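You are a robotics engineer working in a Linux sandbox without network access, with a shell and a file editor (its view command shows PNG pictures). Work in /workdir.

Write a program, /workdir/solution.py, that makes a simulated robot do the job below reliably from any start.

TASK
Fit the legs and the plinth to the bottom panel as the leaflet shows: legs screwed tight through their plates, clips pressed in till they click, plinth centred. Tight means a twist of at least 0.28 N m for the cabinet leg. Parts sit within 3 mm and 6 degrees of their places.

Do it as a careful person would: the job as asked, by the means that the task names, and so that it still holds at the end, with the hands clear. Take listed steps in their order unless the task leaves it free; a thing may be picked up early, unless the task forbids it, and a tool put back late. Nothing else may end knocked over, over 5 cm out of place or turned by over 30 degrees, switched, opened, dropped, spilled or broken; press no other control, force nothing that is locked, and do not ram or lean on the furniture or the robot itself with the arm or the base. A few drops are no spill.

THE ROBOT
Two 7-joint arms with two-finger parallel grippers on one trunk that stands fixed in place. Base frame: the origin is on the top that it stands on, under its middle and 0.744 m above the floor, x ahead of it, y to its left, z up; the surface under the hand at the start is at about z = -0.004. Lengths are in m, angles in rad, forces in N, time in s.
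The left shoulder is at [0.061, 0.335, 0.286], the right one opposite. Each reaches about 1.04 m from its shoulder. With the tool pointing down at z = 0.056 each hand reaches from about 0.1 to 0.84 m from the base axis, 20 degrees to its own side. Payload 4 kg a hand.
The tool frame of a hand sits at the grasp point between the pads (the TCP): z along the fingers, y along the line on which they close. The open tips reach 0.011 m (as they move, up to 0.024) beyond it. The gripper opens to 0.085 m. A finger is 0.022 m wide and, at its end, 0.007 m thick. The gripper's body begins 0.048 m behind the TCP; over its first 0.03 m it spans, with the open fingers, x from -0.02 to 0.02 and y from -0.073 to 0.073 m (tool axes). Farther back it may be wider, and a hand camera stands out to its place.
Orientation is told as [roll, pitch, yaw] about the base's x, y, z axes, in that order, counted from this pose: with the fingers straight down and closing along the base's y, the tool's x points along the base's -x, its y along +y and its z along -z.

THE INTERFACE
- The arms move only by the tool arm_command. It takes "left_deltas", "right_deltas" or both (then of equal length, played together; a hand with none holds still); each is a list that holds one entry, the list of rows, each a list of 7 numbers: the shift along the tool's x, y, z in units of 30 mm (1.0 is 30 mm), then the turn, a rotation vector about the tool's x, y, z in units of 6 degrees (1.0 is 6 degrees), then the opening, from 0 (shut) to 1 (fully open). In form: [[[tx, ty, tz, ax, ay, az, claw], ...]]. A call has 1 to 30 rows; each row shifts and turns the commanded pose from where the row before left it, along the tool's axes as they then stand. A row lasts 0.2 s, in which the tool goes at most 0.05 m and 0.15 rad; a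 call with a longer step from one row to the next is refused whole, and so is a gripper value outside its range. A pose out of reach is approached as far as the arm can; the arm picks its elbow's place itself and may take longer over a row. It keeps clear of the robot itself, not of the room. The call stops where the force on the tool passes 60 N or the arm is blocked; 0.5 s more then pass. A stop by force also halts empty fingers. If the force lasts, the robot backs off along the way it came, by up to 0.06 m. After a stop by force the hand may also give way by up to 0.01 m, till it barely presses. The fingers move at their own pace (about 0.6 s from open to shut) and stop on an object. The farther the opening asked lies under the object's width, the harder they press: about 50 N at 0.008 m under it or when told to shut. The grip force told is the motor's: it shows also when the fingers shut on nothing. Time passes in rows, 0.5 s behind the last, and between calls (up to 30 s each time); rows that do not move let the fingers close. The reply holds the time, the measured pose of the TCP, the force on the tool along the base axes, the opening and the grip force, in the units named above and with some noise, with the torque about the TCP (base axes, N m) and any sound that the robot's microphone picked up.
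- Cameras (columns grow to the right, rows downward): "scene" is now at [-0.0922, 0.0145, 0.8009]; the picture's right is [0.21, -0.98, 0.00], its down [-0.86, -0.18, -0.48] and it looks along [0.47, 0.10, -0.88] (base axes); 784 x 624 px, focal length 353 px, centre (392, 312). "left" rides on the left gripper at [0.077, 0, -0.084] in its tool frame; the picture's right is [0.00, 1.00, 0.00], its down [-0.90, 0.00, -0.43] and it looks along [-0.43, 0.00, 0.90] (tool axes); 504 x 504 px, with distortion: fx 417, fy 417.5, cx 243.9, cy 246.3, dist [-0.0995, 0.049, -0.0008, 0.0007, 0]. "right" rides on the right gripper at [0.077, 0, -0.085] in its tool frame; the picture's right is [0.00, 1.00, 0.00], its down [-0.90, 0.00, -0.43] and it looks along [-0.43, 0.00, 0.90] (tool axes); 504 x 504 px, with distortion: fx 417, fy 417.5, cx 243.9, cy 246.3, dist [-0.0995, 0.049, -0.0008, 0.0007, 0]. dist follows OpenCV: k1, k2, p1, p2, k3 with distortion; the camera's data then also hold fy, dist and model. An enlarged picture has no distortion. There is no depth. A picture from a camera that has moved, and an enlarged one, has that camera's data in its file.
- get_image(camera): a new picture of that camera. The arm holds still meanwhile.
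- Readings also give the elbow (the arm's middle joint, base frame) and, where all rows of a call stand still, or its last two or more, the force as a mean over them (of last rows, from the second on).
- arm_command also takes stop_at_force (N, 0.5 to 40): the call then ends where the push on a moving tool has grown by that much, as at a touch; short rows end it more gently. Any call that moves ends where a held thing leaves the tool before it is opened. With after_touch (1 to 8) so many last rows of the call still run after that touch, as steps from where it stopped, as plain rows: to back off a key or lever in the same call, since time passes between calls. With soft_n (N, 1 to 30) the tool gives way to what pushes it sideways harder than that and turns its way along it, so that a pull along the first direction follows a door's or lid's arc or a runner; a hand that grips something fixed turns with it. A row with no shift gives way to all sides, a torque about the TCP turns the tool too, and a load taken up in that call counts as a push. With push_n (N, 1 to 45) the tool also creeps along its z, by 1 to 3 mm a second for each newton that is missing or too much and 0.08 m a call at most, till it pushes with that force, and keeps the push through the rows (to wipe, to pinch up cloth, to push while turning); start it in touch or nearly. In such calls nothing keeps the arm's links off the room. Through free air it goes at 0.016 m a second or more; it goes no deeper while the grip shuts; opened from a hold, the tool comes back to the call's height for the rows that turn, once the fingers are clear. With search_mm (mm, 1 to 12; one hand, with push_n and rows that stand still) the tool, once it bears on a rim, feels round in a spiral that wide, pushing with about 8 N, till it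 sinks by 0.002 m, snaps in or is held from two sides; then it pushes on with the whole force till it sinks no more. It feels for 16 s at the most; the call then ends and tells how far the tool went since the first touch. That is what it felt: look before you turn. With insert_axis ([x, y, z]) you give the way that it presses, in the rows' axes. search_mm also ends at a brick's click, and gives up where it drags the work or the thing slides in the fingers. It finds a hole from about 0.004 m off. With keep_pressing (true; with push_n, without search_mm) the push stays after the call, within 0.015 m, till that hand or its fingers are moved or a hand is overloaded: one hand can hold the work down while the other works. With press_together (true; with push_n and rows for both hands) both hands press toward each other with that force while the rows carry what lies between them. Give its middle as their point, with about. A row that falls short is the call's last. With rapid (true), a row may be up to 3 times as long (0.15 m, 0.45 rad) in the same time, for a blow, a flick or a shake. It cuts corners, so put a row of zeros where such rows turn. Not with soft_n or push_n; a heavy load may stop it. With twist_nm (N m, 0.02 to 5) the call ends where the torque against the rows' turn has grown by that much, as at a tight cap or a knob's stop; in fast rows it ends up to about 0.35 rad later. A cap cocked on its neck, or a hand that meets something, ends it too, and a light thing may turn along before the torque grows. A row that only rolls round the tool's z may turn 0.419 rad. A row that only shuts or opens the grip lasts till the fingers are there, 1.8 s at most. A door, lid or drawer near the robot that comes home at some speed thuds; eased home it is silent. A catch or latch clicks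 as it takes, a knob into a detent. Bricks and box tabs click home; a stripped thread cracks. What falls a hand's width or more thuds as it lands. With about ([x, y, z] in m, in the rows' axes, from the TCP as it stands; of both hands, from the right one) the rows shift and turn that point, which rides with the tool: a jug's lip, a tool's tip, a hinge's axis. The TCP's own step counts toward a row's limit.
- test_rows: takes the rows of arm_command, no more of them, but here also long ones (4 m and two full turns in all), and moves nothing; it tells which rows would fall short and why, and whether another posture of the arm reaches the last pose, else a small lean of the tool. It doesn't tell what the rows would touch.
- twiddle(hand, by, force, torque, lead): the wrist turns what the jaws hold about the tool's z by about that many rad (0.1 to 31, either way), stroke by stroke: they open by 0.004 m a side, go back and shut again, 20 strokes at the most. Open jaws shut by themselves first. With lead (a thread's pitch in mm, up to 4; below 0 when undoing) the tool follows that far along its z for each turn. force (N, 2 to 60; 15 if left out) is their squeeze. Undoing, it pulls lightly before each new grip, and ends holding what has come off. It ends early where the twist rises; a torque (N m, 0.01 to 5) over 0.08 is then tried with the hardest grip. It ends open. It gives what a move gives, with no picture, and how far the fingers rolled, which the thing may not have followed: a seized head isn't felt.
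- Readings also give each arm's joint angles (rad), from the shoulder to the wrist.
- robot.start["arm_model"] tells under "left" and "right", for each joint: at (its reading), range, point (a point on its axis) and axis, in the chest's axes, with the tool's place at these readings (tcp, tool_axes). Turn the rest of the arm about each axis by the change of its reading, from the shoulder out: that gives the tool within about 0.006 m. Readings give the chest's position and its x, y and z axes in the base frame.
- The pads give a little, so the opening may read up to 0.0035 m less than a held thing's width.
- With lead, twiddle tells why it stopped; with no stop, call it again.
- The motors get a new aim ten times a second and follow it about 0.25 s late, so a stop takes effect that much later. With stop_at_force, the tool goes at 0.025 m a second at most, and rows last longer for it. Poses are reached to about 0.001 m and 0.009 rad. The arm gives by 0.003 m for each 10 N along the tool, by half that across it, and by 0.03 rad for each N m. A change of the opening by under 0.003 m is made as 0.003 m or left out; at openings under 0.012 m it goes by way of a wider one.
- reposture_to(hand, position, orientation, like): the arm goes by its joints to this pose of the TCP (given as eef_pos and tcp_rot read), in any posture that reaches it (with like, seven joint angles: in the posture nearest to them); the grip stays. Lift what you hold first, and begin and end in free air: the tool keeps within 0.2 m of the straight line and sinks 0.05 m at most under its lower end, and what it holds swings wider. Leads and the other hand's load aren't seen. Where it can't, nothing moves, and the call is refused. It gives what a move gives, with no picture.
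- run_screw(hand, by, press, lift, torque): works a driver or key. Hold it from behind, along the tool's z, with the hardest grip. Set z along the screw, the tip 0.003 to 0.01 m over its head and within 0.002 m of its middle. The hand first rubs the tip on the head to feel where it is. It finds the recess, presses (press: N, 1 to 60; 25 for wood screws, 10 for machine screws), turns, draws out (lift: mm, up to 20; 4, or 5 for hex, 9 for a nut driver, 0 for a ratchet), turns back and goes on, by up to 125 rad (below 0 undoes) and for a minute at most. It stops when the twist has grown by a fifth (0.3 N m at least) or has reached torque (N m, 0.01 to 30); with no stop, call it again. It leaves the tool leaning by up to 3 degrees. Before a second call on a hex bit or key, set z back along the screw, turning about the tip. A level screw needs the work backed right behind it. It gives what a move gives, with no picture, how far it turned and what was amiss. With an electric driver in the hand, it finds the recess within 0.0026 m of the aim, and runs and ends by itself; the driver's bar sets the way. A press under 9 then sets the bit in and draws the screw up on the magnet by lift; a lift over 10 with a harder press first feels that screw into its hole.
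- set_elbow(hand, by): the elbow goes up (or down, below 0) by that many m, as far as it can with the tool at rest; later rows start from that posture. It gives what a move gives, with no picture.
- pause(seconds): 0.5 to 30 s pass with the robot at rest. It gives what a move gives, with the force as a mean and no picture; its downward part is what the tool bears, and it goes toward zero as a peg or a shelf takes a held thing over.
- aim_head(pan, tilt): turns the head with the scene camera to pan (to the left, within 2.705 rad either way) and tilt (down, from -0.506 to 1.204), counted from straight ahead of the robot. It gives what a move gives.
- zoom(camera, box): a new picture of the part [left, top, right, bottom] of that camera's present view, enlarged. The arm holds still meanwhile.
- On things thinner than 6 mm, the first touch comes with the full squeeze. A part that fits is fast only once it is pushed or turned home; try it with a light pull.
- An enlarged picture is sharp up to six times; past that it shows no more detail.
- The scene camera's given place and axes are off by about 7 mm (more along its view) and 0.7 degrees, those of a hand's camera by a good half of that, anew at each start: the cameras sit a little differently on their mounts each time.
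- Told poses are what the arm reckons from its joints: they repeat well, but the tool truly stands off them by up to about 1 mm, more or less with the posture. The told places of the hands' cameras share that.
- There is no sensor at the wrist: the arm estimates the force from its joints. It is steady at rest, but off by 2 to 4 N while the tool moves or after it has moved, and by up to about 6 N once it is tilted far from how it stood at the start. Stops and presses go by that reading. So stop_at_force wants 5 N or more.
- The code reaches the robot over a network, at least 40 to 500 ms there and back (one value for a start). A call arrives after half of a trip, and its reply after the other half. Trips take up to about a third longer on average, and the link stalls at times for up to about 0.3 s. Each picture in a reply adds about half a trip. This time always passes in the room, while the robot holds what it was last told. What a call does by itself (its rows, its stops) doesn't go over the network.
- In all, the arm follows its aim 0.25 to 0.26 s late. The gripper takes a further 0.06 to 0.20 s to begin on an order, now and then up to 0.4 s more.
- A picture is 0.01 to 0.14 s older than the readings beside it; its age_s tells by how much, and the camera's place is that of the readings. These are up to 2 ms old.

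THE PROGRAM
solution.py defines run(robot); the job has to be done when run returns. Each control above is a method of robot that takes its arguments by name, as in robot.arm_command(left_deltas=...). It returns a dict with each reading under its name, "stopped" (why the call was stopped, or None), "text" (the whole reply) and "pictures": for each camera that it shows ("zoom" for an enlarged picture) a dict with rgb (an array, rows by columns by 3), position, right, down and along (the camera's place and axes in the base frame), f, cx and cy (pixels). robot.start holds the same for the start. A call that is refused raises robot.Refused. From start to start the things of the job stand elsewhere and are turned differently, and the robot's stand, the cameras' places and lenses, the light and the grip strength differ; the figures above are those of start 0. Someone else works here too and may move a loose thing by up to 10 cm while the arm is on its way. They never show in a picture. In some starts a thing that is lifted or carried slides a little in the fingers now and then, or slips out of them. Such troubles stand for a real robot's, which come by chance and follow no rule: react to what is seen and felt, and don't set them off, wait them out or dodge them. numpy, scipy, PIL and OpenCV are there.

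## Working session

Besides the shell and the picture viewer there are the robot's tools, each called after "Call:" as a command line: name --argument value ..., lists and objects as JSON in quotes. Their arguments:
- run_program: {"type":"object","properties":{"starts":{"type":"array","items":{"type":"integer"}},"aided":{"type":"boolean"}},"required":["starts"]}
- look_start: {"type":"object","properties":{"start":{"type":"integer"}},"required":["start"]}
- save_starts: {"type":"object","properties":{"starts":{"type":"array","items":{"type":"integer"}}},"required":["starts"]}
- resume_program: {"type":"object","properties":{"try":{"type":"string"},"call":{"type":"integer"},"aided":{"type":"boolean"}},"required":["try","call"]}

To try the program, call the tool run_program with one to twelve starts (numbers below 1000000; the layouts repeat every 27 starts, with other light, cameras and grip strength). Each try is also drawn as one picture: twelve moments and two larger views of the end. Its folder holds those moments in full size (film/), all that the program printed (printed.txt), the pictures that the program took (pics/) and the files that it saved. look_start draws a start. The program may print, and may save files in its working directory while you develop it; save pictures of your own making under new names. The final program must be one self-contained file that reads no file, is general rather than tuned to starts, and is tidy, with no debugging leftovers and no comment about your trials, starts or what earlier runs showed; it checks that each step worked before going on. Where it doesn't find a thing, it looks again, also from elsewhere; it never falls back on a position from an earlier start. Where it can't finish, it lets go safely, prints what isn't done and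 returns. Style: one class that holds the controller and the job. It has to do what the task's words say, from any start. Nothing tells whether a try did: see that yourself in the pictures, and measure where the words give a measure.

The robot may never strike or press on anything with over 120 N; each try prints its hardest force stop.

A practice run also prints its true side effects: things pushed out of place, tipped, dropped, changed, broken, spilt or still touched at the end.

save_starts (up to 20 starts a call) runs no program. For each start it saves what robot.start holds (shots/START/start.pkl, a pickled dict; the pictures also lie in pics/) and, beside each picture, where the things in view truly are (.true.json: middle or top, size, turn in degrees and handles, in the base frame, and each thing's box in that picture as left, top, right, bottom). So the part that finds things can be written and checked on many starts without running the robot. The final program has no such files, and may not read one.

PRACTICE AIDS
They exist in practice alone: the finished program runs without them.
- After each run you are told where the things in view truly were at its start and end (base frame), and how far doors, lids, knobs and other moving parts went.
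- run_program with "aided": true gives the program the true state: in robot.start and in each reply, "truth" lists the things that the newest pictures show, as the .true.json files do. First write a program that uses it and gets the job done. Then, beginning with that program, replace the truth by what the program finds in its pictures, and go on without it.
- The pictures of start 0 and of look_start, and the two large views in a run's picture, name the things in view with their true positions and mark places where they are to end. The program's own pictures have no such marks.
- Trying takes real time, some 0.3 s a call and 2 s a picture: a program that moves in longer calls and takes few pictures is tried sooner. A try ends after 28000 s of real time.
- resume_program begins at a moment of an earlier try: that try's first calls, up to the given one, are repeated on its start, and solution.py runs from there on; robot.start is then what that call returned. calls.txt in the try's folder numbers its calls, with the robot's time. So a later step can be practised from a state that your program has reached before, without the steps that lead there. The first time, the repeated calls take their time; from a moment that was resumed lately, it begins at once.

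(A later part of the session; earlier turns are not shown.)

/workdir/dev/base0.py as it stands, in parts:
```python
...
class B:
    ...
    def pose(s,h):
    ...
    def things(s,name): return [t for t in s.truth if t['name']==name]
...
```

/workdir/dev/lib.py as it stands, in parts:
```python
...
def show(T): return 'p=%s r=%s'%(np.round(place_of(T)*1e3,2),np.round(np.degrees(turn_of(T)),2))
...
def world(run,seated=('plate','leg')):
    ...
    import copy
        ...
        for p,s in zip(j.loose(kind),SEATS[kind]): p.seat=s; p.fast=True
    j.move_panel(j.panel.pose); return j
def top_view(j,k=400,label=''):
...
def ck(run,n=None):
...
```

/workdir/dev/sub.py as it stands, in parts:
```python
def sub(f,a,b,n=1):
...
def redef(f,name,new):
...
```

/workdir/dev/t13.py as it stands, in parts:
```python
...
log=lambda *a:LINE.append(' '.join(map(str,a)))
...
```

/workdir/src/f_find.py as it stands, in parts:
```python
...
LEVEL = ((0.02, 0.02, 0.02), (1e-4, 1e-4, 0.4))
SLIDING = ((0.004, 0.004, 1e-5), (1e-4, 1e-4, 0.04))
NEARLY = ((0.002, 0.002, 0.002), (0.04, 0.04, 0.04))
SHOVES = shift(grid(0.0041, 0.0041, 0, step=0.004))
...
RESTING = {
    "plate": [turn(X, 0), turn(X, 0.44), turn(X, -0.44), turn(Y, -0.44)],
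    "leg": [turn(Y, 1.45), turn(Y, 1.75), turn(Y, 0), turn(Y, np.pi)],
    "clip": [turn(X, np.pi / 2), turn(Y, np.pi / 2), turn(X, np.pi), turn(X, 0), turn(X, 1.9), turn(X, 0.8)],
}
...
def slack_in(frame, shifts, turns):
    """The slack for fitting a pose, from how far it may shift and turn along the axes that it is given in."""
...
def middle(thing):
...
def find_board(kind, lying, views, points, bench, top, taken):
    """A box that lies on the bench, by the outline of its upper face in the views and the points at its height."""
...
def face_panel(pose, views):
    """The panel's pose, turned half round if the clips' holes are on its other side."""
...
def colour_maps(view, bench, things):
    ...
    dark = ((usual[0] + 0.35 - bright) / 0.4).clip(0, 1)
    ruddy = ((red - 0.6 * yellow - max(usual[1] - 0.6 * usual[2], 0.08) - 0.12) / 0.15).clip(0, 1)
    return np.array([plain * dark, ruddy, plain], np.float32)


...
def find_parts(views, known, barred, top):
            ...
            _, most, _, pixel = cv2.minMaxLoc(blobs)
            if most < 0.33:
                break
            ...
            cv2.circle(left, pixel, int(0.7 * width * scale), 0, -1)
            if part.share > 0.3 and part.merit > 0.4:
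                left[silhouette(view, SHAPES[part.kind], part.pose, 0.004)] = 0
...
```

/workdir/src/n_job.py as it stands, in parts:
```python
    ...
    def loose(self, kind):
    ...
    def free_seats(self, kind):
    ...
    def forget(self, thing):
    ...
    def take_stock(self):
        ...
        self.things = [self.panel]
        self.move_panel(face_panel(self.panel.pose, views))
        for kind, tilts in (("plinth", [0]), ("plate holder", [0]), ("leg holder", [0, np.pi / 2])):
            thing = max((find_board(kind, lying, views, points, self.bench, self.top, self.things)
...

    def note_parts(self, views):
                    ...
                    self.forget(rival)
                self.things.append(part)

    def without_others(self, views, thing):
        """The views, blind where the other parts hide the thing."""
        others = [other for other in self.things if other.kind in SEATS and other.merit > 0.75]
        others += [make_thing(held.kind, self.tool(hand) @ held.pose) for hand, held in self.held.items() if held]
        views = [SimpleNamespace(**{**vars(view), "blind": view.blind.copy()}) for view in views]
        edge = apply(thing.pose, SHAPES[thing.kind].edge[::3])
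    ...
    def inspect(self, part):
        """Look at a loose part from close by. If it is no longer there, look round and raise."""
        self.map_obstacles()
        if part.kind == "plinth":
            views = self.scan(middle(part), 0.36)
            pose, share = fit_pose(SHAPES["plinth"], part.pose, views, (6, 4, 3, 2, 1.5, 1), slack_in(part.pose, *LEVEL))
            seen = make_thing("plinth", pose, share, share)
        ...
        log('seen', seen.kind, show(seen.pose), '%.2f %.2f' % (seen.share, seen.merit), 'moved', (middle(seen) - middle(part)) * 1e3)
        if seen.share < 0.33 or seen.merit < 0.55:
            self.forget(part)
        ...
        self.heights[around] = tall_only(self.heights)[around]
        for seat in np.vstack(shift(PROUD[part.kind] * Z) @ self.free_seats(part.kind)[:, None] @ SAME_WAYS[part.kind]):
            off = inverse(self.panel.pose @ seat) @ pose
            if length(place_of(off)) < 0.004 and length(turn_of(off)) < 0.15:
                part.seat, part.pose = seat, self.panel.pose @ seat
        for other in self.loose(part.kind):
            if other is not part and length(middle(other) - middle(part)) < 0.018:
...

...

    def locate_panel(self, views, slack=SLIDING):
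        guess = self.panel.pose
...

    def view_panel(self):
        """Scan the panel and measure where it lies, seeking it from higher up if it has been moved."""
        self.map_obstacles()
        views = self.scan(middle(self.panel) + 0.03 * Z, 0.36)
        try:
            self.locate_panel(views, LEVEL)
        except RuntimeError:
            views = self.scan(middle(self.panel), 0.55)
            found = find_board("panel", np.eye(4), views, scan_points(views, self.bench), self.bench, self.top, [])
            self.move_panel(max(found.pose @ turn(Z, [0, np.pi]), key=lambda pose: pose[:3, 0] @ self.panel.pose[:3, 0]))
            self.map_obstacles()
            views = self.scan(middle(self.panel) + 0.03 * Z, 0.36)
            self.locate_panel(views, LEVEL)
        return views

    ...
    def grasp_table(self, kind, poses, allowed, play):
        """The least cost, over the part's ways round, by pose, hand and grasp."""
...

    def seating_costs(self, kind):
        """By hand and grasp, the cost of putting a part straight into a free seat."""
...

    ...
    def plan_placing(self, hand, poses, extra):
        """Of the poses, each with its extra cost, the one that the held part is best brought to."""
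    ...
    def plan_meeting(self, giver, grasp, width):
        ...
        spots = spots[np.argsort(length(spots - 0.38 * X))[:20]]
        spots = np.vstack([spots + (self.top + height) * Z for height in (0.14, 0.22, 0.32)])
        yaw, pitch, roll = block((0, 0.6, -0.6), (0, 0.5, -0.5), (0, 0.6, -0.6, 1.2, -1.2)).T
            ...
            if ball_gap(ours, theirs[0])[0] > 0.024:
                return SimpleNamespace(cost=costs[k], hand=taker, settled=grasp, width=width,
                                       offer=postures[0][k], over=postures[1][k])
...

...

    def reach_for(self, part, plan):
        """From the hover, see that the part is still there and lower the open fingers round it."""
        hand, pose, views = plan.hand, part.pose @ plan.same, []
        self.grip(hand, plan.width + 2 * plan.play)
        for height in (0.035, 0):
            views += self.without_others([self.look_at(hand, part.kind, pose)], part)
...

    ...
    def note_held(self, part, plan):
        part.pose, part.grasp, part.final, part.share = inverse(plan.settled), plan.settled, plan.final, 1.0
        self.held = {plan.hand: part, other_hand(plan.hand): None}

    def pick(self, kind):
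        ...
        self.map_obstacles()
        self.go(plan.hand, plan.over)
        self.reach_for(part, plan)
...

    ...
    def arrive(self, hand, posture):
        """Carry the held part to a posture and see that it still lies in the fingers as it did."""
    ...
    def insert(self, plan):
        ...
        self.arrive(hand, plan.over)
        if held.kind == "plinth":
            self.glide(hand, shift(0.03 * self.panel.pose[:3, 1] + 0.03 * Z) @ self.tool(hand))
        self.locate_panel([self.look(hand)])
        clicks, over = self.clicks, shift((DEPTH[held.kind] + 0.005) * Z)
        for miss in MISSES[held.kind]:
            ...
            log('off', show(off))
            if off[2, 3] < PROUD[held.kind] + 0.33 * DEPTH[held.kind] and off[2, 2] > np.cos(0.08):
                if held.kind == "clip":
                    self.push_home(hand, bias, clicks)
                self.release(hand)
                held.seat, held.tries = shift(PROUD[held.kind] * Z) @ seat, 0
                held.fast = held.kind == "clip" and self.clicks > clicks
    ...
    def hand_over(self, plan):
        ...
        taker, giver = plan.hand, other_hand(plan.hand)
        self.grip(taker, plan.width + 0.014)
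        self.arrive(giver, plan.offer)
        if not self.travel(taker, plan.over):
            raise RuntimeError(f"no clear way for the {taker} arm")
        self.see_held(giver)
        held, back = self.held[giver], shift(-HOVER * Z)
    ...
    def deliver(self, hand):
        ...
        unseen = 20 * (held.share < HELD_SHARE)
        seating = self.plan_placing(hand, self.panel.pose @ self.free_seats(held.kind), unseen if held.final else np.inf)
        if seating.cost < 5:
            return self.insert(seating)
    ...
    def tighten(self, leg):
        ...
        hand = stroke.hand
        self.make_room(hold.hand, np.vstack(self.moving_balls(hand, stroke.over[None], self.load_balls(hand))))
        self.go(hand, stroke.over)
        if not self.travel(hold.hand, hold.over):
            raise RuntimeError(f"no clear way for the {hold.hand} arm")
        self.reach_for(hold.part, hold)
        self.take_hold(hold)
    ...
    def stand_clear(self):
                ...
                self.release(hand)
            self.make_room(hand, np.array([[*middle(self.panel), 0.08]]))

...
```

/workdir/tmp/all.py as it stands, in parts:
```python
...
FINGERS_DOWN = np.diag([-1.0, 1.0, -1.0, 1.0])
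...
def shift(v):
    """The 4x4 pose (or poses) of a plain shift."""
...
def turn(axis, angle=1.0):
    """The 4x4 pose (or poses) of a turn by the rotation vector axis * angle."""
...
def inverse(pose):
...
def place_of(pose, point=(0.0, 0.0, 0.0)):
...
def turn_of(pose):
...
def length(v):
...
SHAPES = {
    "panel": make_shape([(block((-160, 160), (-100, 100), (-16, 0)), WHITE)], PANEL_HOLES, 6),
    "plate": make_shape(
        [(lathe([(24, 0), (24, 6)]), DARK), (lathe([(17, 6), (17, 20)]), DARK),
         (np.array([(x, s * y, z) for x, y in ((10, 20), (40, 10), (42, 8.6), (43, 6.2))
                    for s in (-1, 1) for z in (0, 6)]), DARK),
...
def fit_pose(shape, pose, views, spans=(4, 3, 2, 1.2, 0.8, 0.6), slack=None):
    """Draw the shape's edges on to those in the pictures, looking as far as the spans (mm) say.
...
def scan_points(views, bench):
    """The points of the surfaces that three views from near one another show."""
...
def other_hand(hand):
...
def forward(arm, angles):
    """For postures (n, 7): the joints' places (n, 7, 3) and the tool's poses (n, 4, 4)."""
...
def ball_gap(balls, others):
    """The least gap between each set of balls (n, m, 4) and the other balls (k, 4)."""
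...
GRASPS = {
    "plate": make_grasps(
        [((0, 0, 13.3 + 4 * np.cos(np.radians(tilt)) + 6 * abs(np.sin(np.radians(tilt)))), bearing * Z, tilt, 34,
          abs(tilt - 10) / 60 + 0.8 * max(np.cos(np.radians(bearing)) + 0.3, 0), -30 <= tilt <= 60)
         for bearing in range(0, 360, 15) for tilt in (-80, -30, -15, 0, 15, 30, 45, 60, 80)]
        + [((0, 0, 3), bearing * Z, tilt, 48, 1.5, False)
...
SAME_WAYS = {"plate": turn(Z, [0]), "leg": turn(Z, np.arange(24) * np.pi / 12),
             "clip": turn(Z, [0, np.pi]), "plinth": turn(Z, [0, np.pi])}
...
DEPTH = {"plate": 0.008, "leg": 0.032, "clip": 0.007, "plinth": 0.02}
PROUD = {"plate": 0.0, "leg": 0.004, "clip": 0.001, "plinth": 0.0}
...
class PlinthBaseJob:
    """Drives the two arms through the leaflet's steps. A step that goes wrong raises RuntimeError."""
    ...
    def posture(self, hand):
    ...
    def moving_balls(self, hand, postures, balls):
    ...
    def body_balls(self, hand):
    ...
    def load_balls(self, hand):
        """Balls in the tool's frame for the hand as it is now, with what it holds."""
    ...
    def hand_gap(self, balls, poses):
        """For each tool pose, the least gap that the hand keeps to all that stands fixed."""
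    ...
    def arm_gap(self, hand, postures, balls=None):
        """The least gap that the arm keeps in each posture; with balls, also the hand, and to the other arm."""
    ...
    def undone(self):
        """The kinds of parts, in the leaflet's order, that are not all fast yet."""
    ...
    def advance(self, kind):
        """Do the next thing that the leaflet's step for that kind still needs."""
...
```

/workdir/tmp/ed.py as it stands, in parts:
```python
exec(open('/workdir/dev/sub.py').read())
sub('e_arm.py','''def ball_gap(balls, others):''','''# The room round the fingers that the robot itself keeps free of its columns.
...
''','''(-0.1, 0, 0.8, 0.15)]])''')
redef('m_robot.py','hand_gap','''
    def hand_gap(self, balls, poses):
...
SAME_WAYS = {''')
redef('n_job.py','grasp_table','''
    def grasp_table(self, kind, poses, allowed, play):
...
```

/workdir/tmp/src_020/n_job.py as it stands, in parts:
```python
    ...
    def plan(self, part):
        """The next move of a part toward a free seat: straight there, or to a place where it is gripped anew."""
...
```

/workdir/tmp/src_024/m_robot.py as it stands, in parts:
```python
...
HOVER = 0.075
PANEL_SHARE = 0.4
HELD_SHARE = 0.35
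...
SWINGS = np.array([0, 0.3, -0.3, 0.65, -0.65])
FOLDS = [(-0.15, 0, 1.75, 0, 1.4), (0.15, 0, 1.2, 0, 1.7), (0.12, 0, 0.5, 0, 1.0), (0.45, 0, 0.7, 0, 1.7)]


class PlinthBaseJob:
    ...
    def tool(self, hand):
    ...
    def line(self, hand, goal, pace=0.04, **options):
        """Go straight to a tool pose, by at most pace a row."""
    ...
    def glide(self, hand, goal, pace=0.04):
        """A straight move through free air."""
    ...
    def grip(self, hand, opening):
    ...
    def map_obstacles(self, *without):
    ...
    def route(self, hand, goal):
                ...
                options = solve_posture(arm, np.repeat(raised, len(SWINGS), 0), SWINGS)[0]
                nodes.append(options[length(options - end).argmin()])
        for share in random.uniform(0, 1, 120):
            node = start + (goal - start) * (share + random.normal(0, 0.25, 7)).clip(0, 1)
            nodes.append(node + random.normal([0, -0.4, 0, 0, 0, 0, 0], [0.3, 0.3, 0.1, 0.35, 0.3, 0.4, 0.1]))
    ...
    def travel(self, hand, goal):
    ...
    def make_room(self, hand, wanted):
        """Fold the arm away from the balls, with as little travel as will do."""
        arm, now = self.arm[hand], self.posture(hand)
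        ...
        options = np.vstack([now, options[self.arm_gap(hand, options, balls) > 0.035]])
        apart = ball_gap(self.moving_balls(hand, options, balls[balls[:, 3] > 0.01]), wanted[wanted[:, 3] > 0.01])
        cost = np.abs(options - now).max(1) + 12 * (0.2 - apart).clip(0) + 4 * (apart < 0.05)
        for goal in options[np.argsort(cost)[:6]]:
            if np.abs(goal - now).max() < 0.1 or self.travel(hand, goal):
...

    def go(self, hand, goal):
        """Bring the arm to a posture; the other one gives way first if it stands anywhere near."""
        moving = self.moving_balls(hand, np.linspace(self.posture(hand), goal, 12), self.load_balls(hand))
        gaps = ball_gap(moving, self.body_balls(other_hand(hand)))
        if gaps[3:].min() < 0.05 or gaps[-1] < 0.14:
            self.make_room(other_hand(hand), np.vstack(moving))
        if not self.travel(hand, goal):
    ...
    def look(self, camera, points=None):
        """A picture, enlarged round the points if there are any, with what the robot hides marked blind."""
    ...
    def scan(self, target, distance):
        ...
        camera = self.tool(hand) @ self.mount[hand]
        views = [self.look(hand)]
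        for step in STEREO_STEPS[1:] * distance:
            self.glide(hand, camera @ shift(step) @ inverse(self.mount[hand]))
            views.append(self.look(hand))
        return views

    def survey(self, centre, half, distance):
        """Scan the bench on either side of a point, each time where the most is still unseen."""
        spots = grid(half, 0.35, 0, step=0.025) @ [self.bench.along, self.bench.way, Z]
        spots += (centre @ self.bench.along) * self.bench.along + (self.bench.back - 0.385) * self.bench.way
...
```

View /workdir/tmp/a.png

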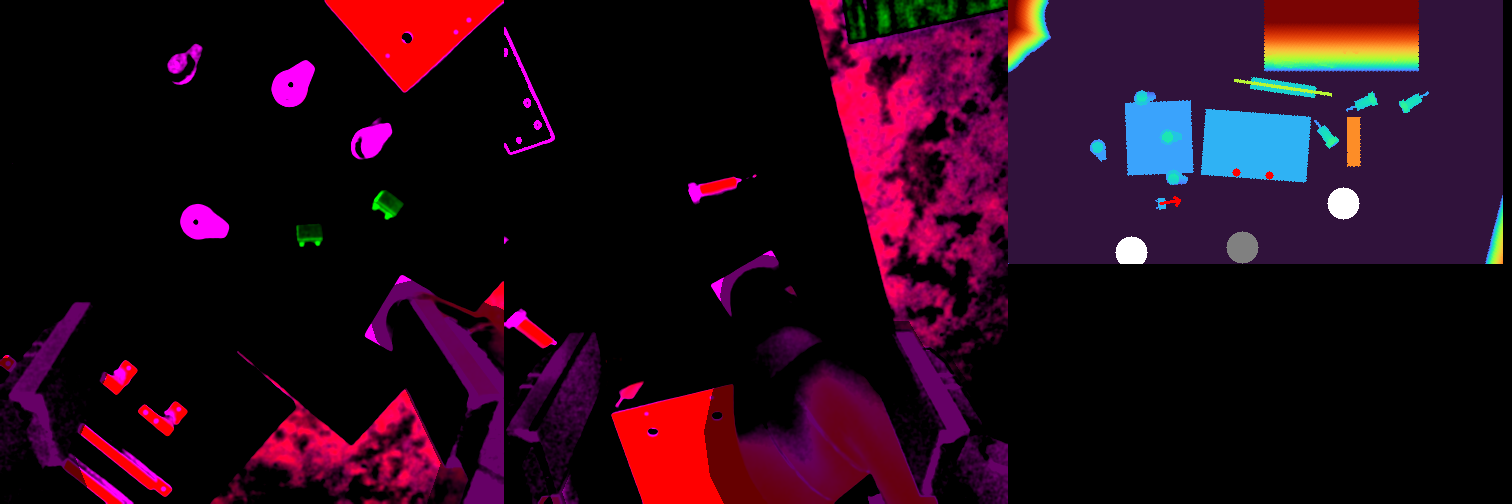

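```bash
cd /workdir && export OMP_NUM_THREADS=1 && python3 - <<'EOF'
exec(open('dev/sub.py').read())
sub('f_find.py','0.08) - 0.12) / 0.15)','0.08) - 0.09) / 0.15)')
sub('f_find.py','if most < 0.33:','if most < 0.18:')
sub('f_find.py','part.share > 0.3 and part.merit > 0.4','part.share > 0.3 and part.merit > 0.5')
sub('f_find.py','''NEARLY = (''','''FLOATING = ((0.004, 0.004, 0.004), (1e-4, 1e-4, 0.04))
NEARLY = (''')
sub('n_job.py','seen.share < 0.33 or seen.merit < 0.55','seen.share < 0.35 or seen.merit < 0.5')
sub('n_job.py','''                self.things.append(part)

    def without_others''','''                self.things.append(part)
        for kind in RESTING:
            for spare in sorted(self.loose(kind), key=lambda part: -part.merit)[len(self.free_seats(kind)):]:
                if spare.merit < 0.7:
                    self.forget(spare)

    def without_others''')
sub('n_job.py','''        self.map_obstacles()
        for views in self.survey(middle(self.panel), 0.66, 0.42):
''','''        self.map_obstacles()
        self.mirages = []
        for views in self.survey(middle(self.panel), 0.66, 0.42):
''')
redef('n_job.py','move_panel','''
    def nearest_seat(self, kind, pose):
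        """Where a part in that pose would stand in the nearest free seat, in the panel's frame."""
        seats = np.vstack(shift(PROUD[kind] * Z) @ self.free_seats(kind)[:, None] @ SAME_WAYS[kind])
        return min(seats, key=lambda seat: np.linalg.norm((self.panel.pose @ seat - pose) * [1, 1, 1, 100]))

    def move_panel(self, pose):
        self.panel.pose = pose
        for thing in self.things:
            if thing.seat is not None:
                thing.pose = pose @ thing.seat
''')
sub('n_job.py','''        self.move_panel(face_panel(self.panel.pose, views))
''','''        self.panel.pose, self.top = face_panel(self.panel.pose, views), self.panel.pose[2, 3] - PANEL_THICKNESS
''')
sub('m_robot.py','PANEL_SHARE = 0.4','PANEL_THICKNESS = 0.016\nPANEL_SHARE = 0.4')
sub('n_job.py','''        for seat in np.vstack(shift(PROUD[part.kind] * Z) @ self.free_seats(part.kind)[:, None] @ SAME_WAYS[part.kind]):
            off = inverse(self.panel.pose @ seat) @ pose
            if length(place_of(off)) < 0.004 and length(turn_of(off)) < 0.15:
                part.seat, part.pose = seat, self.panel.pose @ seat
''','''        seat = self.nearest_seat(part.kind, pose)
        off = inverse(self.panel.pose @ seat) @ pose
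        if length(place_of(off)) < 0.004 and length(turn_of(off)) < 0.15:
            part.seat, part.pose = seat, self.panel.pose @ seat
''')
redef('n_job.py','locate_panel','''
    def locate_panel(self, views, slack):
        """Measure anew where the panel lies; returns whether it was found near its last place."""
        guess = self.panel.pose
        pose, self.panel.share = fit_pose(SHAPES["panel"], guess, self.without_others(views, self.panel),
                                          (6, 5, 4, 3, 2, 1.2, 0.8, 0.8), slack_in(guess, *slack))
        log('panel', show(inverse(guess) @ pose), '%.2f' % self.panel.share)
        if self.panel.share > PANEL_SHARE:
            self.move_panel(pose)
        return self.panel.share > PANEL_SHARE
''')
redef('n_job.py','view_panel','''
    def view_panel(self):
        """Scan the panel and measure where it lies, seeking it from higher up if it has been moved."""
        for _ in range(2):
            self.map_obstacles()
            views = self.scan(middle(self.panel) + 0.03 * Z, 0.36)
            if self.locate_panel(views, LEVEL):
                self.top = self.panel.pose[2, 3] - PANEL_THICKNESS
                return views
            views = self.scan(middle(self.panel), 0.55)
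            found = find_board("panel", np.eye(4), views, scan_points(views, self.bench), self.bench, self.top, [])
            self.move_panel(max(found.pose @ turn(Z, [0, np.pi]), key=lambda pose: pose[:3, 0] @ self.panel.pose[:3, 0]))
        raise RuntimeError("the panel is not to be seen")
''')
redef('n_job.py','seating_costs','''
    def entries(self, kind):
        """The poses in which a part can be put in, and their added costs: a clip also goes in when it leans a little."""
        leans = np.array([0, 0.055, -0.055] if kind == "clip" else [0])
        seats = self.panel.pose @ self.free_seats(kind)
        return np.vstack(seats[:, None] @ turn(X, leans)), np.tile(40 * np.abs(leans), len(seats))

    def seating_costs(self, kind):
        """By hand and grasp, the cost of putting a part straight into a free seat."""
        poses, extra = self.entries(kind)
        return (self.grasp_table(kind, poses, GRASPS[kind].final, 0.003) + extra[:, None, None]).min(0)
''')
sub('n_job.py','''        seating = self.plan_placing(hand, self.panel.pose @ self.free_seats(held.kind), unseen if held.final else np.inf)
''','''        poses, extra = self.entries(held.kind)
        seating = self.plan_placing(hand, poses, extra + (unseen if held.final else np.inf))
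''')
sub('n_job.py','''        if held.kind == "plinth":
            self.glide(hand, shift(0.03 * self.panel.pose[:3, 1] + 0.03 * Z) @ self.tool(hand))
        self.locate_panel([self.look(hand)])
''','''        views = [self.look(hand)]
        if held.kind == "plinth":
            self.glide(hand, shift(0.03 * self.panel.pose[:3, 1] + 0.03 * Z) @ self.tool(hand))
        else:
            self.line(hand, shift((DEPTH[held.kind] + 0.022) * Z) @ plan.goal @ plan.grasp, 0.005, stop_at_force=8)
        if not self.locate_panel([*views, self.look(hand)], FLOATING) and not held.waited:
            held.waited = True
            raise RuntimeError("the panel is not where it was")
''')
sub('n_job.py','''            if off[2, 3] < PROUD[held.kind] + 0.33 * DEPTH[held.kind] and off[2, 2] > np.cos(0.08):
''','''            if -0.007 < off[2, 3] < PROUD[held.kind] + 0.4 * DEPTH[held.kind] and off[2, 2] > np.cos(0.08):
''')
sub('n_job.py','''held.seat, held.tries = shift(PROUD[held.kind] * Z) @ seat, 0''','''held.seat, held.tries = self.nearest_seat(held.kind, self.panel.pose @ seat), 0''')
sub('n_job.py','''        part.pose, part.grasp, part.final, part.share = inverse(plan.settled), plan.settled, plan.final, 1.0
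''','''        part.pose, part.grasp, part.final = inverse(plan.settled), plan.settled, plan.final
        part.share, part.waited = 1.0, False
''')
EOF
sed -i 's/j.move_panel(j.panel.pose); return j/j.move_panel(j.panel.pose); return j/' dev/lib.py
(timeout 570 python3 dev/t13.py plate,leg,clip,plinth 0 2 4 5 9 10 12 14 15 > tmp/t13a.txt 2>&1 & timeout 570 python3 dev/t13.py plate,leg,clip,plinth 16 18 19 20 21 22 23 24 > tmp/t13b.txt 2>&1; wait); cat tmp/t13a.txt tmp/t13b.txt
```

```text
0 | l0.3w34=0.3/15 l0.5w34=0.3/30 l0.2w34=0.7/15 l0.3w34=0.5/15 | l0.5w41_4.2l0.2w41=0.3/40 l0.9w41_4.3l0.3w41=0.3/40 r1.0w41_4.4r0.2w41=0.2/40 l0.6w41=0.3/40 T1.4/l1.2/0 T1.5/l1.2/0 T1.6/l1.2/0 T1.6/r1.2/0 | l0.6w34H5.7=0.2/0 l1.8w34H5.6=0.2/10 P0.2 P0.2 | r0.1w10=0.1/0 24
2 | r0.6w34=0.3/15 l0.9w34=0.1/15 r0.2w34=0.1/15 l0.2w34=0.2/15 | r0.6w41=0.3/30 r0.6w41_4.2r0.3w41=0.2/30 r0.5w41=0.3/40 r0.7w41=0.4/40 T1.5/l1.2/0 T1.5/l1.2/0 T3.2/r1.2/-10 T5.9/r1.2/30 | l0.4w34H5.4=0.2/0 r1.6w34=0.3/40 P0.1 P0.2 | r0.2w10=0.1/0 39
4 | l0.4w34=0.7/15 l0.5w34=0.1/0 l0.7w34=0.3/15 l0.3w34=0.7/15 | l1.6w41_4.2l0.2w41=0.3/40 l0.6w41_4.2l0.2w41=0.3/40 r1.2w41_4.3r0.2w41=0.4/40 r2.8w41=0.2/30 T1.5/r1.2/0 T1.4/l1.2/0 T1.5/r1.2/0 T2.7/l1.2/0 | l0.6w34H5.7=0.3/0 l3.6w34H6.4=0.5/20 P0.2 P1.7 | r0.8w10=0.2/30 25
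5 SHIFT 0.081>0.131 c0.2 | l0.4w34=0.4/15 r0.6w34=0.1/30 l0.9w34=0.1/15 l0.9w34=0.3/30 | l0.3w41=0.2/40 r2.1w41=0.2/40 r1.2w41=0.5/30 l0.7w41_4.2l0.3w41=0.3/40 T1.7/l1.2/0 T1.3/r1.2/0 T1.4/r1.2/0 T4.0/l0.8/-10 | l2.6w34H6.5=0.7/10 l0.4w34H9.8=4.2/3 P1.6 P2.4 | r1.5w10=0.1/15 21
9 | l0.3w34=0.4/15 r0.6w34=0.4/15 r0.6w34=0.2/15 l0.2w34=0.3/15 | r0.2w41=0.0/40 r0.7w41=0.3/40 l0.1w41=0.2/40 r0.6w41=0.3/40 T2.7/r1.2/0 T1.5/l1.2/0 T1.5/l1.2/0 T1.5/r1.2/0 | l0.6w34H6.3=0.2/0 r0.8w34H6.6=0.2/0 P0.2 P0.2 | l0.0w10=0.0/0 52
10 | l0.9w34=0.2/15 r0.9w34=0.4/15 l0.3w34=0.5/15 l2.1w34=1.1/60 | l1.2w41_4.3l0.2w41=0.2/40 l0.3w41=0.2/40 r0.5w41=0.3/40 r0.4w41=0.5/50 T1.6/r1.2/0 T1.7/r1.2/0 T1.5/l1.2/0 T2.0/l1.2/0 | l0.8w34H5.6=0.2/0 l1.6w34=0.7/40 P0.2 P0.2 | r0.1w10=0.1/0 41
12 | r0.6w34=0.2/15 r0.8w34=0.4/15 r0.4w34=0.4/0 l0.6w34=0.4/15 | r2.3w41=0.3/50 r1.1w41=0.2/50 r0.6w41=0.4/40 r1.0w41=0.4/40 T1.5/r1.2/0 T1.5/l1.2/0 T3.3/r1.2/-10 T1.5/l1.2/0 | l1.0w34=1.2/50 r0.5w19=0.2/0 P0.2 P0.2 | l0.2w10=0.1/0 43
14 | l1.5w34=0.6/0 l0.3w34=0.2/15 l0.3w34=0.8/15 l0.5w34=0.4/30 | r0.4w41=0.2/40 l1.5w41=0.3/50 r0.5w41_4.4r0.2w41=0.2/50 r0.8w41_4.3l0.5w41=0.2/40 T1.5/r1.2/0 T1.7/l1.2/0 T4.1/l0.8/-10 T1.7/l1.2/0 | l2.2w31H5.7=0.3/10 l2.3w31H6.1=0.2/0 P0.0 P0.0 | r0.5w10=0.2/15 14
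15 | l0.3w34=0.2/15 r0.3w34=0.2/15 r0.3w34=0.2/15 l0.3w34=0.5/15 | l0.8w41_4.3r0.2w41=0.2/40 r0.8w41_4.2r0.1w41=0.2/40 l1.2w41=0.2/50 r2.8w8_4.3l0.3w41=0.3/40 T1.5/r1.2/0 T1.6/r1.2/0 T1.8/l1.2/0 T3.3/r1.2/0 | l1.5w34H5.7=0.1/0 l1.5w34H5.9=0.1/0 P0.2 P0.2 | r0.1w10=0.1/0 37
16 | l0.3w34=0.4/15 r1.0w34=0.6/15 l0.3w34=0.2/15 r0.3w34=0.4/15 | l1.0w41_4.2l0.3w41=0.2/40 r0.9w41_4.3l0.3w41=0.2/40 r0.8w41=0.3/40 r0.8w41=0.4/50 T1.5/l1.2/0 T2.0/r1.2/0 T1.6/l1.2/0 T3.3/l1.2/0 | l1.0w34H5.7=0.1/0 P0.2 | l0.2w10=0.2/0 51
18 | r0.7w34=0.3/15 l0.7w34=0.2/15 l0.2w34=0.1/15 l1.4w34=0.7/30 | r3.3w41=0.3/50 l0.2w41=0.2/50 r1.2w41_4.2l0.4w41=0.2/40 r2.2w30H5.7=0.2/40 T4.0/r0.8/-10 T1.5/l1.2/0 T1.6/l1.2/0 T1.5/r1.2/0 | l0.8w34H5.4=0.1/0 r1.9w34H6.1=0.2/0 P0.3 P0.2 | l0.0w10=0.0/0 56
19 | l0.3w34=0.1/15 l0.3w34=0.6/15 l0.9w34=0.4/15 r0.8w34=0.4/15 | l1.9w30_4.2l0.2w41=0.2/40 l0.8w41=0.3/40 l0.6w41=0.3/50 l0.5w41_4.3l0.2w41=0.2/40 T1.4/r1.2/0 T1.7/l1.2/0 T1.5/l1.2/0 T1.4/r1.2/0 | r1.9w34=2.2/60 l8.7w31H5.9=0.2/10 P0.1 P0.0 | l0.1w10=0.1/0 39
20 | l0.8w34=0.7/15 l0.3w34=0.2/15 l0.4w34=0.5/30 l0.6w34=0.9/30 | r1.3w41_4.4r0.3w41=0.7/40 l2.7w41=0.3/50 l1.0w41=0.3/50 l0.7w41_4.2l0.1w41=0.3/40 T7.7/l0.5/10 T4.2/l0.8/-10 T1.4/l1.2/0 T1.4/l1.2/0 | l0.5w34_5.2r1.0w34=0.5/50 l0.6w34_5.2l0.8w34=0.9/50 P1.8 P0.1 | l0.2w10=0.3/0 9
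21 | l0.5w34=0.3/15 l0.6w34=0.3/15 l0.3w34=0.7/15 l1.4w34=0.7/45 | r0.6w41=0.5/50 l0.8w41=0.3/40 r0.7w41=1.0/40 r0.6w41_4.4l0.4w41=0.3/40 T6.0/r0.5/30 T1.4/l1.2/0 T4.0/l0.8/0 T1.4/l1.2/0 | l1.1w34=1.1/60 l3.3w31_9.4r0.6w34H5.5=0.1/10 P0.2 P0.9 | l0.1w10=0.1/0 9
22 | l0.3w34=0.5/15 l0.3w34=0.4/15 l0.3w34=0.4/15 l0.9w34=0.7/15 | r1.7w30_4.4r0.4w41=0.2/50 l1.2w41=0.3/50 r0.4w41_4.2r0.1w41=0.3/40 l0.7w41=0.3/40 T1.4/l1.2/0 T2.4/r1.2/10 T1.6/r1.2/0 T1.4/l1.2/0 | l0.5w34H6.0=0.2/30 l0.5w34H6.0=0.2/10 P0.5 P1.6 | l0.5w10=0.1/15 20
23 | l0.6w34=0.3/15 l0.4w34=0.4/30 l0.9w34=0.4/15 l0.4w34=0.1/0 | l1.0w41_4.2l0.3w41=0.2/40 r0.2w41=0.2/40 l1.1w41_4.3r0.4w41=0.2/30 r0.7w41=0.2/40 T1.3/l1.2/0 T1.5/r1.2/0 T1.3/l1.2/0 T1.5/r1.2/0 | l0.4w34H5.8=0.1/10 l0.5w34H5.5=0.2/0 P0.3 P0.2 | r0.1w10=0.1/0 17
24 SHIFT 0.134>0.165 c0.2 | l0.8w34=0.1/15 l0.3w34=0.6/15 l0.2w34=0.5/15 l0.5w34=1.0/30 | r1.7w41=0.2/50 r0.9w41=0.3/50 l1.0w41=0.3/30 r1.7w41=0.2/40 T1.4/r1.2/0 T1.4/r1.2/0 T1.4/l1.2/0 T3.3/l1.2/-10 | l0.5w34H5.5=0.5/0 l1.1w34H5.9=0.4/20 P0.2 P2.0 | r0.4w10=0.1/15 17
```

```bash
cd /workdir && export OMP_NUM_THREADS=1 && for r in 023_start0 023_start6 023_start1 023_start25 023_start3 023_start7 023_start8; do echo $r; ./ev.sh $r | grep "no clear" | cut -c1-200; done; grep -A14 "^CHECKPOINT 868" runs/023_start6/trace.txt | cut -c1-250;  grep -A8 "^CHECKPOINT 264\|^CHECKPOINT 503" runs/023_start0/trace.txt | cut -c1-250
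```

```text
023_start0
187 plate insert (0.0 -0.4 5.4) (-0.4 0.2 5.5) (0.7 0.1 5.3) (-0.0 0.0 5.2) (1.4 0.1 5.4) (1.1 0.5 5.4) (-0.6 1.8 5.3) (-1.5 -0.1 5.3) (-0.2 -0.8 5.4) (-0.1 -0.5 5.5) !! the plate does not go in !! no
264 plate [inf 10 None] set_down !! no clear way for the left arm
266 plate [inf 11 None] set_down !! no clear way for the left arm
268 plate [inf 11 None] set_down !! no clear way for the left arm
270 plate [inf 11 None] set_down !! no clear way for the left arm
272 plate [inf 10 None] set_down !! no clear way for the left arm
474 leg @-0.272,-0.213 0.59/0.91 pick l 0.4/0.4 !! no clear way for the left arm
483 leg @-0.279,-0.218 0.57/0.88 pick l 1.6/2.6 !! no clear way for the left arm
503 leg insert !! no clear way for the right arm
505 leg insert !! no clear way for the right arm
508 leg insert !! no clear way for the right arm
510 leg insert !! no clear way for the right arm
512 leg insert !! no clear way for the right arm
514 leg insert !! no clear way for the right arm
516 leg insert !! no clear way for the right arm
023_start6
868 clip [inf 11 7] hand_over !! no clear way for the left arm
873 clip [inf 11 9] hand_over !! no clear way for the left arm
023_start1
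023_start25
294 leg @0.152,-0.195 0.61/0.82 pick r 2.8/2.8 !! no clear way for the right arm
023_start3
400 leg @0.163,-0.273 0.56/0.69 pick r 5.1/7.6 !! no clear way for the right arm
557 leg @0.163,-0.273 0.58/0.74 pick r 3.1/4.3 !! no clear way for the right arm
571 leg @0.164,-0.272 0.62/0.79 pick r 5.0/7.8 !! no clear way for the right arm
023_start7
023_start8
170 leg @0.522,-0.15 0.51/0.79 pick l 1.0/1.0 !! no clear way for the left arm
CHECKPOINT 868 clip
> advance clip
> deliver right
   view 237 right look_at pics/924_zoom.png
in hand p=(-0.6 3.3 1.8) r=(0.2 -0.1 -0.0) 0.86
deliver inf 11.00801307558481 7.123393538820226
> hand_over 
   #870 t=1748.0(+4.2) real 3802(+3.0) arm_comma l p [-0.4671, 0.1438, 0.4971] F [1.0, -1.1, -1.1] T [-0.2, 0.12, -0.23] w 0.0328 0.0   
   #871 t=1749.8(+1.8) real 3804(+1.8) reposture r p [0.4003, -0.1094, 0.153] F [1.4, 2.3, -0.6] T [-0.28, 0.3, 0.06] w 0.0339 40.4 dq 0.30 off 0.04 q [ 0.19  0.39 -0.04  2.1  -0.75  0.7  -0.44]  
   view 238 right look_at pics/927_zoom.png
in hand p=(-0.7 1.6 0.9) r=(-1.2 0.5 -0.5) 0.88
FAIL hand_over no clear way for the left arm
FAIL deliver no clear way for the left arm
FAIL advance no clear way for the left arm
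> recover
CHECKPOINT 264 plate
> advance plate
> deliver left
   view 100 left look_at pics/295_zoom.png
in hand p=(0.2 0.2 0.3) r=(0.1 0.4 0.9) 0.59
deliver inf 10.922892780782234 None
> set_down 
> make_room right 
FAIL set_down no clear way for the left arm
--
CHECKPOINT 503 leg
> advance leg
> deliver right
   view 180 right look_at pics/547_zoom.png
in hand p=(-0.9 0.2 0.6) r=(0.0 1.3 0.1) 0.85
> insert 
> make_room left 
FAIL insert no clear way for the right arm
FAIL deliver no clear way for the right arm
```

```bash
cd /workdir && export OMP_NUM_THREADS=1 && cat > dev/t38.py <<'EOF'
# replay a step offline with a kinematic stand-in for the robot; tell why routes fail
exec(open('dev/lib.py').read()); log=lambda *a:None
class Done(Exception): pass
def parts_of_gap(j,hand,q):
    balls=j.load_balls(hand); places,tools=forward(j.arm[hand],q[None]); mv=j.moving_balls(hand,q[None],balls)
    return 'arm %.3f hand %.3f other %.3f'%(j.arm_gap(hand,q[None])[0],j.hand_gap(balls,tools)[0],ball_gap(mv,j.body_balls(other_hand(hand)))[0]-0.02)
def kinematic(j):
    def swing(hand,q):
        T=forward(j.arm[hand],q[None])[1][0]; j.state[hand+'_joint angles']=list(q); j.state[hand+'_eef_pos']=list(place_of(T)); j.state[hand+'_tcp_rot']=Rotation.from_matrix((T@FINGERS_DOWN)[:3,:3]).as_euler('xyz')
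    j.swing_to=swing; j.see_held=lambda h:None; j.inspect=lambda p:None
    j.grip=lambda h,o:j.state.update({h+'_opening':o})
    def route(hand,goal):
        t=time.time(); r=PlinthBaseJob.route(j,hand,goal)
        print('   route',hand[0],len(r),'%.1fs'%(time.time()-t),*(() if r else ('from',j.posture(hand).round(1),parts_of_gap(j,hand,j.posture(hand)),'\n        to',goal.round(1),parts_of_gap(j,hand,goal),'other at',j.posture(other_hand(hand)).round(1),'\n')),end=''); return r
    j.route=route
    def done(*a,**k): raise Done
    j.look=j.glide=done
if __name__=='__main__':
  for a in sys.argv[1:]:
    run,n=a.split(':'); j=ck(run,int(n)); kinematic(j); j.panel.tries=9; print(a)
    for h in j.held.values():
        if h: h.ahead=None
    try: j.advance(j.undone()[0])
    except Done: print(' ok')
    except RuntimeError as e: print(e)
EOF
python3 dev/t38.py 023_start6:868 023_start0:264 023_start0:503 023_start0:474 023_start25:294 023_start3:400 023_start3:557 023_start3:610 023_start8:170
```

```text
023_start6:868
   route r 1 0.0s   route l 0 1.6s from [ 2.8  0.4 -0.1  0.7  0.1  1.7  1.8] arm 0.060 hand 0.120 other 0.526 
        to [ 0.5  0.6  0.   2.1 -1.7  0.8  0.7] arm 0.229 hand 0.090 other 0.031 other at [-0.3  0.7  0.   2.2 -1.1  1.1 -1.1] 
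no clear way for the left arm
023_start0:264
   route l 1 0.0s ok
023_start0:503
   route r 0 0.3s from [ 2.6  0.9 -0.1  1.3 -0.   1.5  2.5] arm 0.055 hand 0.077 other 0.442 
        to [ 1.3  0.7 -0.5  1.8  1.3  1.2  0.8] arm 0.067 hand 0.042 other 0.020 other at [ 0.4  0.8 -0.   1.3 -0.3  1.6 -0.4] 
no clear way for the right arm
023_start0:474
   route l 0 1.4s from [ 0.4  0.8 -0.   1.3 -0.3  1.6 -0.4] arm 0.228 hand 0.059 other 0.170 
        to [ 2.6  1.  -0.   1.4  1.1  1.1 -2.3] arm 0.066 hand 0.045 other 0.349 other at [ 0.4  0.1  0.   1.2 -0.   1.7  1. ] 
no clear way for the left arm
023_start25:294
   route l 1 0.0s   route r 0 0.0s from [-0.4 -0.1  0.   1.7  0.   1.4 -2.4] arm 0.116 hand 0.189 other 0.475 
        to [ 2.8  0.9  0.9  2.3 -0.1  0.9 -2.4] arm 0.025 hand -0.008 other 0.309 other at [0.2 0.2 0.  1.2 0.  1.7 0.7] 
no clear way for the right arm
023_start3:400
   route r 1 0.0s ok
023_start3:557
   route l 1 0.0s   route r 1 0.0s ok
023_start3:610
   route r 0 1.3s from [ 0.5  0.6 -0.5  1.6  0.2  1.5 -0.2] arm 0.236 hand 0.057 other 0.212 
        to [ 2.8  0.4 -0.   0.7 -0.   1.7 -0.2] arm 0.065 hand 0.120 other 0.252 other at [ 1.4  0.1 -0.   0.5  0.   1.  -0.2] 
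   route r 1 0.0s   route l 1 0.0s ok
023_start8:170
   route l 2 0.1s ok
```

```bash
cd /workdir && export OMP_NUM_THREADS=1 && python3 - <<'EOF'
exec(open('dev/sub.py').read())
sub('m_robot.py','''                nodes.append(options[length(options - end).argmin()])
''','''                nodes.append(options[length(options - end).argmin()])
            nodes += [np.r_[end[0], fold * arm.sense[1:6], end[6]] for fold in [*FOLDS, UPRIGHT]]
''')
sub('m_robot.py','''(0.45, 0, 0.7, 0, 1.7)]
''','''(0.45, 0, 0.7, 0, 1.7)]
UPRIGHT = (-0.12, 0, 0.55, 0, 0.55)
''')
sub('m_robot.py','''        """Fold the arm away from the balls, with as little travel as will do."""''','''        """Fold the arm away from the sets of balls, above all from the last, with as little travel as will do."""''')
sub('m_robot.py','''        apart = ball_gap(self.moving_balls(hand, options, balls[balls[:, 3] > 0.01]), wanted[wanted[:, 3] > 0.01])
        cost = np.abs(options - now).max(1) + 12 * (0.2 - apart).clip(0) + 4 * (apart < 0.05)
''','''        folded, wanted = self.moving_balls(hand, options, balls[balls[:, 3] > 0.01]), wanted[:, wanted[0, :, 3] > 0.01]
        apart, at_last = ball_gap(folded, np.vstack(wanted)), ball_gap(folded, wanted[-1])
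        cost = np.abs(options - now).max(1) + 12 * (0.2 - apart).clip(0) + 4 * (apart < 0.05) + 60 * (0.14 - at_last).clip(0)
''')
sub('m_robot.py','self.make_room(other_hand(hand), np.vstack(moving))','self.make_room(other_hand(hand), moving)')
sub('n_job.py','self.make_room(hand, np.array([[*middle(self.panel), 0.08]]))','self.make_room(hand, np.array([[[*middle(self.panel), 0.08]]]))')
sub('n_job.py','''        self.make_room(hold.hand, np.vstack(self.moving_balls(hand, stroke.over[None], self.load_balls(hand))))
        self.go(hand, stroke.over)
        if not self.travel(hold.hand, hold.over):
            raise RuntimeError(f"no clear way for the {hold.hand} arm")
''','''        self.make_room(hold.hand, self.moving_balls(hand, stroke.over[None], self.load_balls(hand)))
        self.hover(stroke)
        self.hover(hold, alone=False)
''')
sub('n_job.py','''        self.grip(taker, plan.width + 0.014)
        self.arrive(giver, plan.offer)
        if not self.travel(taker, plan.over):
            raise RuntimeError(f"no clear way for the {taker} arm")
''','''        self.arrive(giver, plan.offer)
        self.hover(plan, alone=False)
''')
sub('n_job.py','self.grip(taker, plan.width + 0.014)','self.grip(taker, plan.width + 2 * plan.play)')
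sub('n_job.py','hand=taker, settled=grasp, width=width,','hand=taker, settled=grasp, width=width, play=0.007,')
sub('n_job.py','self.go(plan.hand, plan.over)','self.hover(plan)',4)
sub('n_job.py','''    def reach_for(''','''    def hover(self, plan, alone=True):
        """Open the fingers as far as the plan says and bring them over their goal."""
        self.grip(plan.hand, plan.width + 2 * plan.play)
        self.go(plan.hand, plan.over, alone)

    def reach_for(''')
sub('n_job.py','''        self.grip(hand, plan.width + 2 * plan.play)
        for height''','''        for height''')
sub('m_robot.py','''    def go(self, hand, goal):
        """Bring the arm to a posture; the other one gives way first if it stands anywhere near."""''','''    def go(self, hand, goal, alone=True):
        """Bring the arm to a posture. If it is to be alone there, the other one gives way first."""''')
sub('m_robot.py','if gaps[3:].min() < 0.05 or gaps[-1] < 0.14:','if alone and (gaps[3:].min() < 0.05 or gaps[-1] < 0.14):')
EOF
python3 dev/t38.py 023_start6:868 023_start0:503 023_start0:474 023_start25:294 023_start3:610; cat >> dev/full.py <<'EOF'
import builtins as _b
def print(*a,**k):
    if 'file' in k or not str(a[0]).startswith('Trying again'): _b.print(*a,**k)
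EOF
./build.sh dev/trace.py dev/full.py; du -sh runs; df -h . | tail -1
```

```text
023_start6:868
   route r 1 0.0s2.3G	runs
/dev/vda        252G  3.9G   78G   5% /
Traceback (most recent call last):
  File "<stdin>", line 36, in <module>
  File "<string>", line 3, in sub
AssertionError: (3, 'self.go(plan.hand, plan.over)')
Traceback (most recent call last):
  File "/workdir/dev/t38.py", line 23, in <module>
    try: j.advance(j.undone()[0])
         ~~~~~~~~~^^^^^^^^^^^^^^^
  File "/workdir/tmp/all.py", line 2095, in advance
    self.deliver("left" if self.held["left"] else "right")
    ~~~~~~~~~~~~^^^^^^^^^^^^^^^^^^^^^^^^^^^^^^^^^^^^^^^^^^
  File "/workdir/tmp/all.py", line 1962, in deliver
    return self.hand_over(passing)
           ~~~~~~~~~~~~~~^^^^^^^^^
  File "/workdir/tmp/all.py", line 1920, in hand_over
    self.hover(plan, alone=False)
    ^^^^^^^^^^
AttributeError: 'PlinthBaseJob' object has no attribute 'hover'
```

```bash
cd /workdir && export OMP_NUM_THREADS=1 && python3 - <<'EOF'
exec(open('dev/sub.py').read())
sub('n_job.py','self.go(plan.hand, plan.over)','self.hover(plan)',3)
sub('n_job.py','''    def reach_for(''','''    def hover(self, plan, alone=True):
        """Open the fingers as far as the plan says and bring them over their goal."""
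        self.grip(plan.hand, plan.width + 2 * plan.play)
        self.go(plan.hand, plan.over, alone)

    def reach_for(''')
sub('n_job.py','''        self.grip(hand, plan.width + 2 * plan.play)
        for height''','''        for height''')
sub('m_robot.py','''    def go(self, hand, goal):
        """Bring the arm to a posture; the other one gives way first if it stands anywhere near."""''','''    def go(self, hand, goal, alone=True):
        """Bring the arm to a posture. If it is to be alone there, the other one gives way first."""''')
sub('m_robot.py','if gaps[3:].min() < 0.05 or gaps[-1] < 0.14:','if alone and (gaps[3:].min() < 0.05 or gaps[-1] < 0.14):')
EOF
python3 dev/t38.py 023_start6:868 023_start0:503 023_start0:474 023_start25:294 023_start3:610; ./build.sh dev/trace.py dev/full.py; python3 -m pyflakes solution.py 2>&1 | head
```

```text
023_start6:868
   route r 1 0.0s   route l 0 1.5s from [ 2.8  0.4 -0.1  0.7  0.1  1.7  1.8] arm 0.060 hand 0.120 other 0.526 
        to [ 0.5  0.6  0.   2.1 -1.7  0.8  0.7] arm 0.229 hand 0.090 other 0.031 other at [-0.3  0.7  0.   2.2 -1.1  1.1 -1.1] 
no clear way for the left arm
023_start0:503
   route l 1 0.0s   route r 0 1.8s from [ 2.6  0.9 -0.1  1.3 -0.   1.5  2.5] arm 0.055 hand 0.077 other 0.475 
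        to [ 1.3  0.7 -0.5  1.8  1.3  1.2  0.8] arm 0.067 hand 0.042 other 0.087 other at [-1.   0.4  0.   0.7  0.   1.7 -0.4] 
no clear way for the right arm
023_start0:474
   route l 0 1.3s from [ 0.4  0.8 -0.   1.3 -0.3  1.6 -0.4] arm 0.228 hand 0.060 other 0.170 
        to [ 2.6  1.  -0.   1.4  1.1  1.1 -2.3] arm 0.066 hand 0.048 other 0.349 other at [ 0.4  0.1  0.   1.2 -0.   1.7  1. ] 
no clear way for the left arm
023_start25:294
   route l 1 0.0s   route r 0 0.0s from [-0.4 -0.1  0.   1.7  0.   1.4 -2.4] arm 0.116 hand 0.189 other 0.475 
        to [ 2.8  0.9  0.9  2.3 -0.1  0.9 -2.4] arm 0.025 hand -0.008 other 0.309 other at [0.2 0.2 0.  1.2 0.  1.7 0.7] 
no clear way for the right arm
023_start3:610
   route r 0 1.3s from [ 0.5  0.6 -0.5  1.6  0.2  1.5 -0.2] arm 0.236 hand 0.057 other 0.217 
        to [ 2.8  0.4 -0.   0.7 -0.   1.7 -0.2] arm 0.065 hand 0.120 other 0.258 other at [ 1.4  0.1 -0.   0.5  0.   1.  -0.2] 
   route r 1 0.0s   route l 1 0.0s ok
python3.13: No module named pyflakes
```

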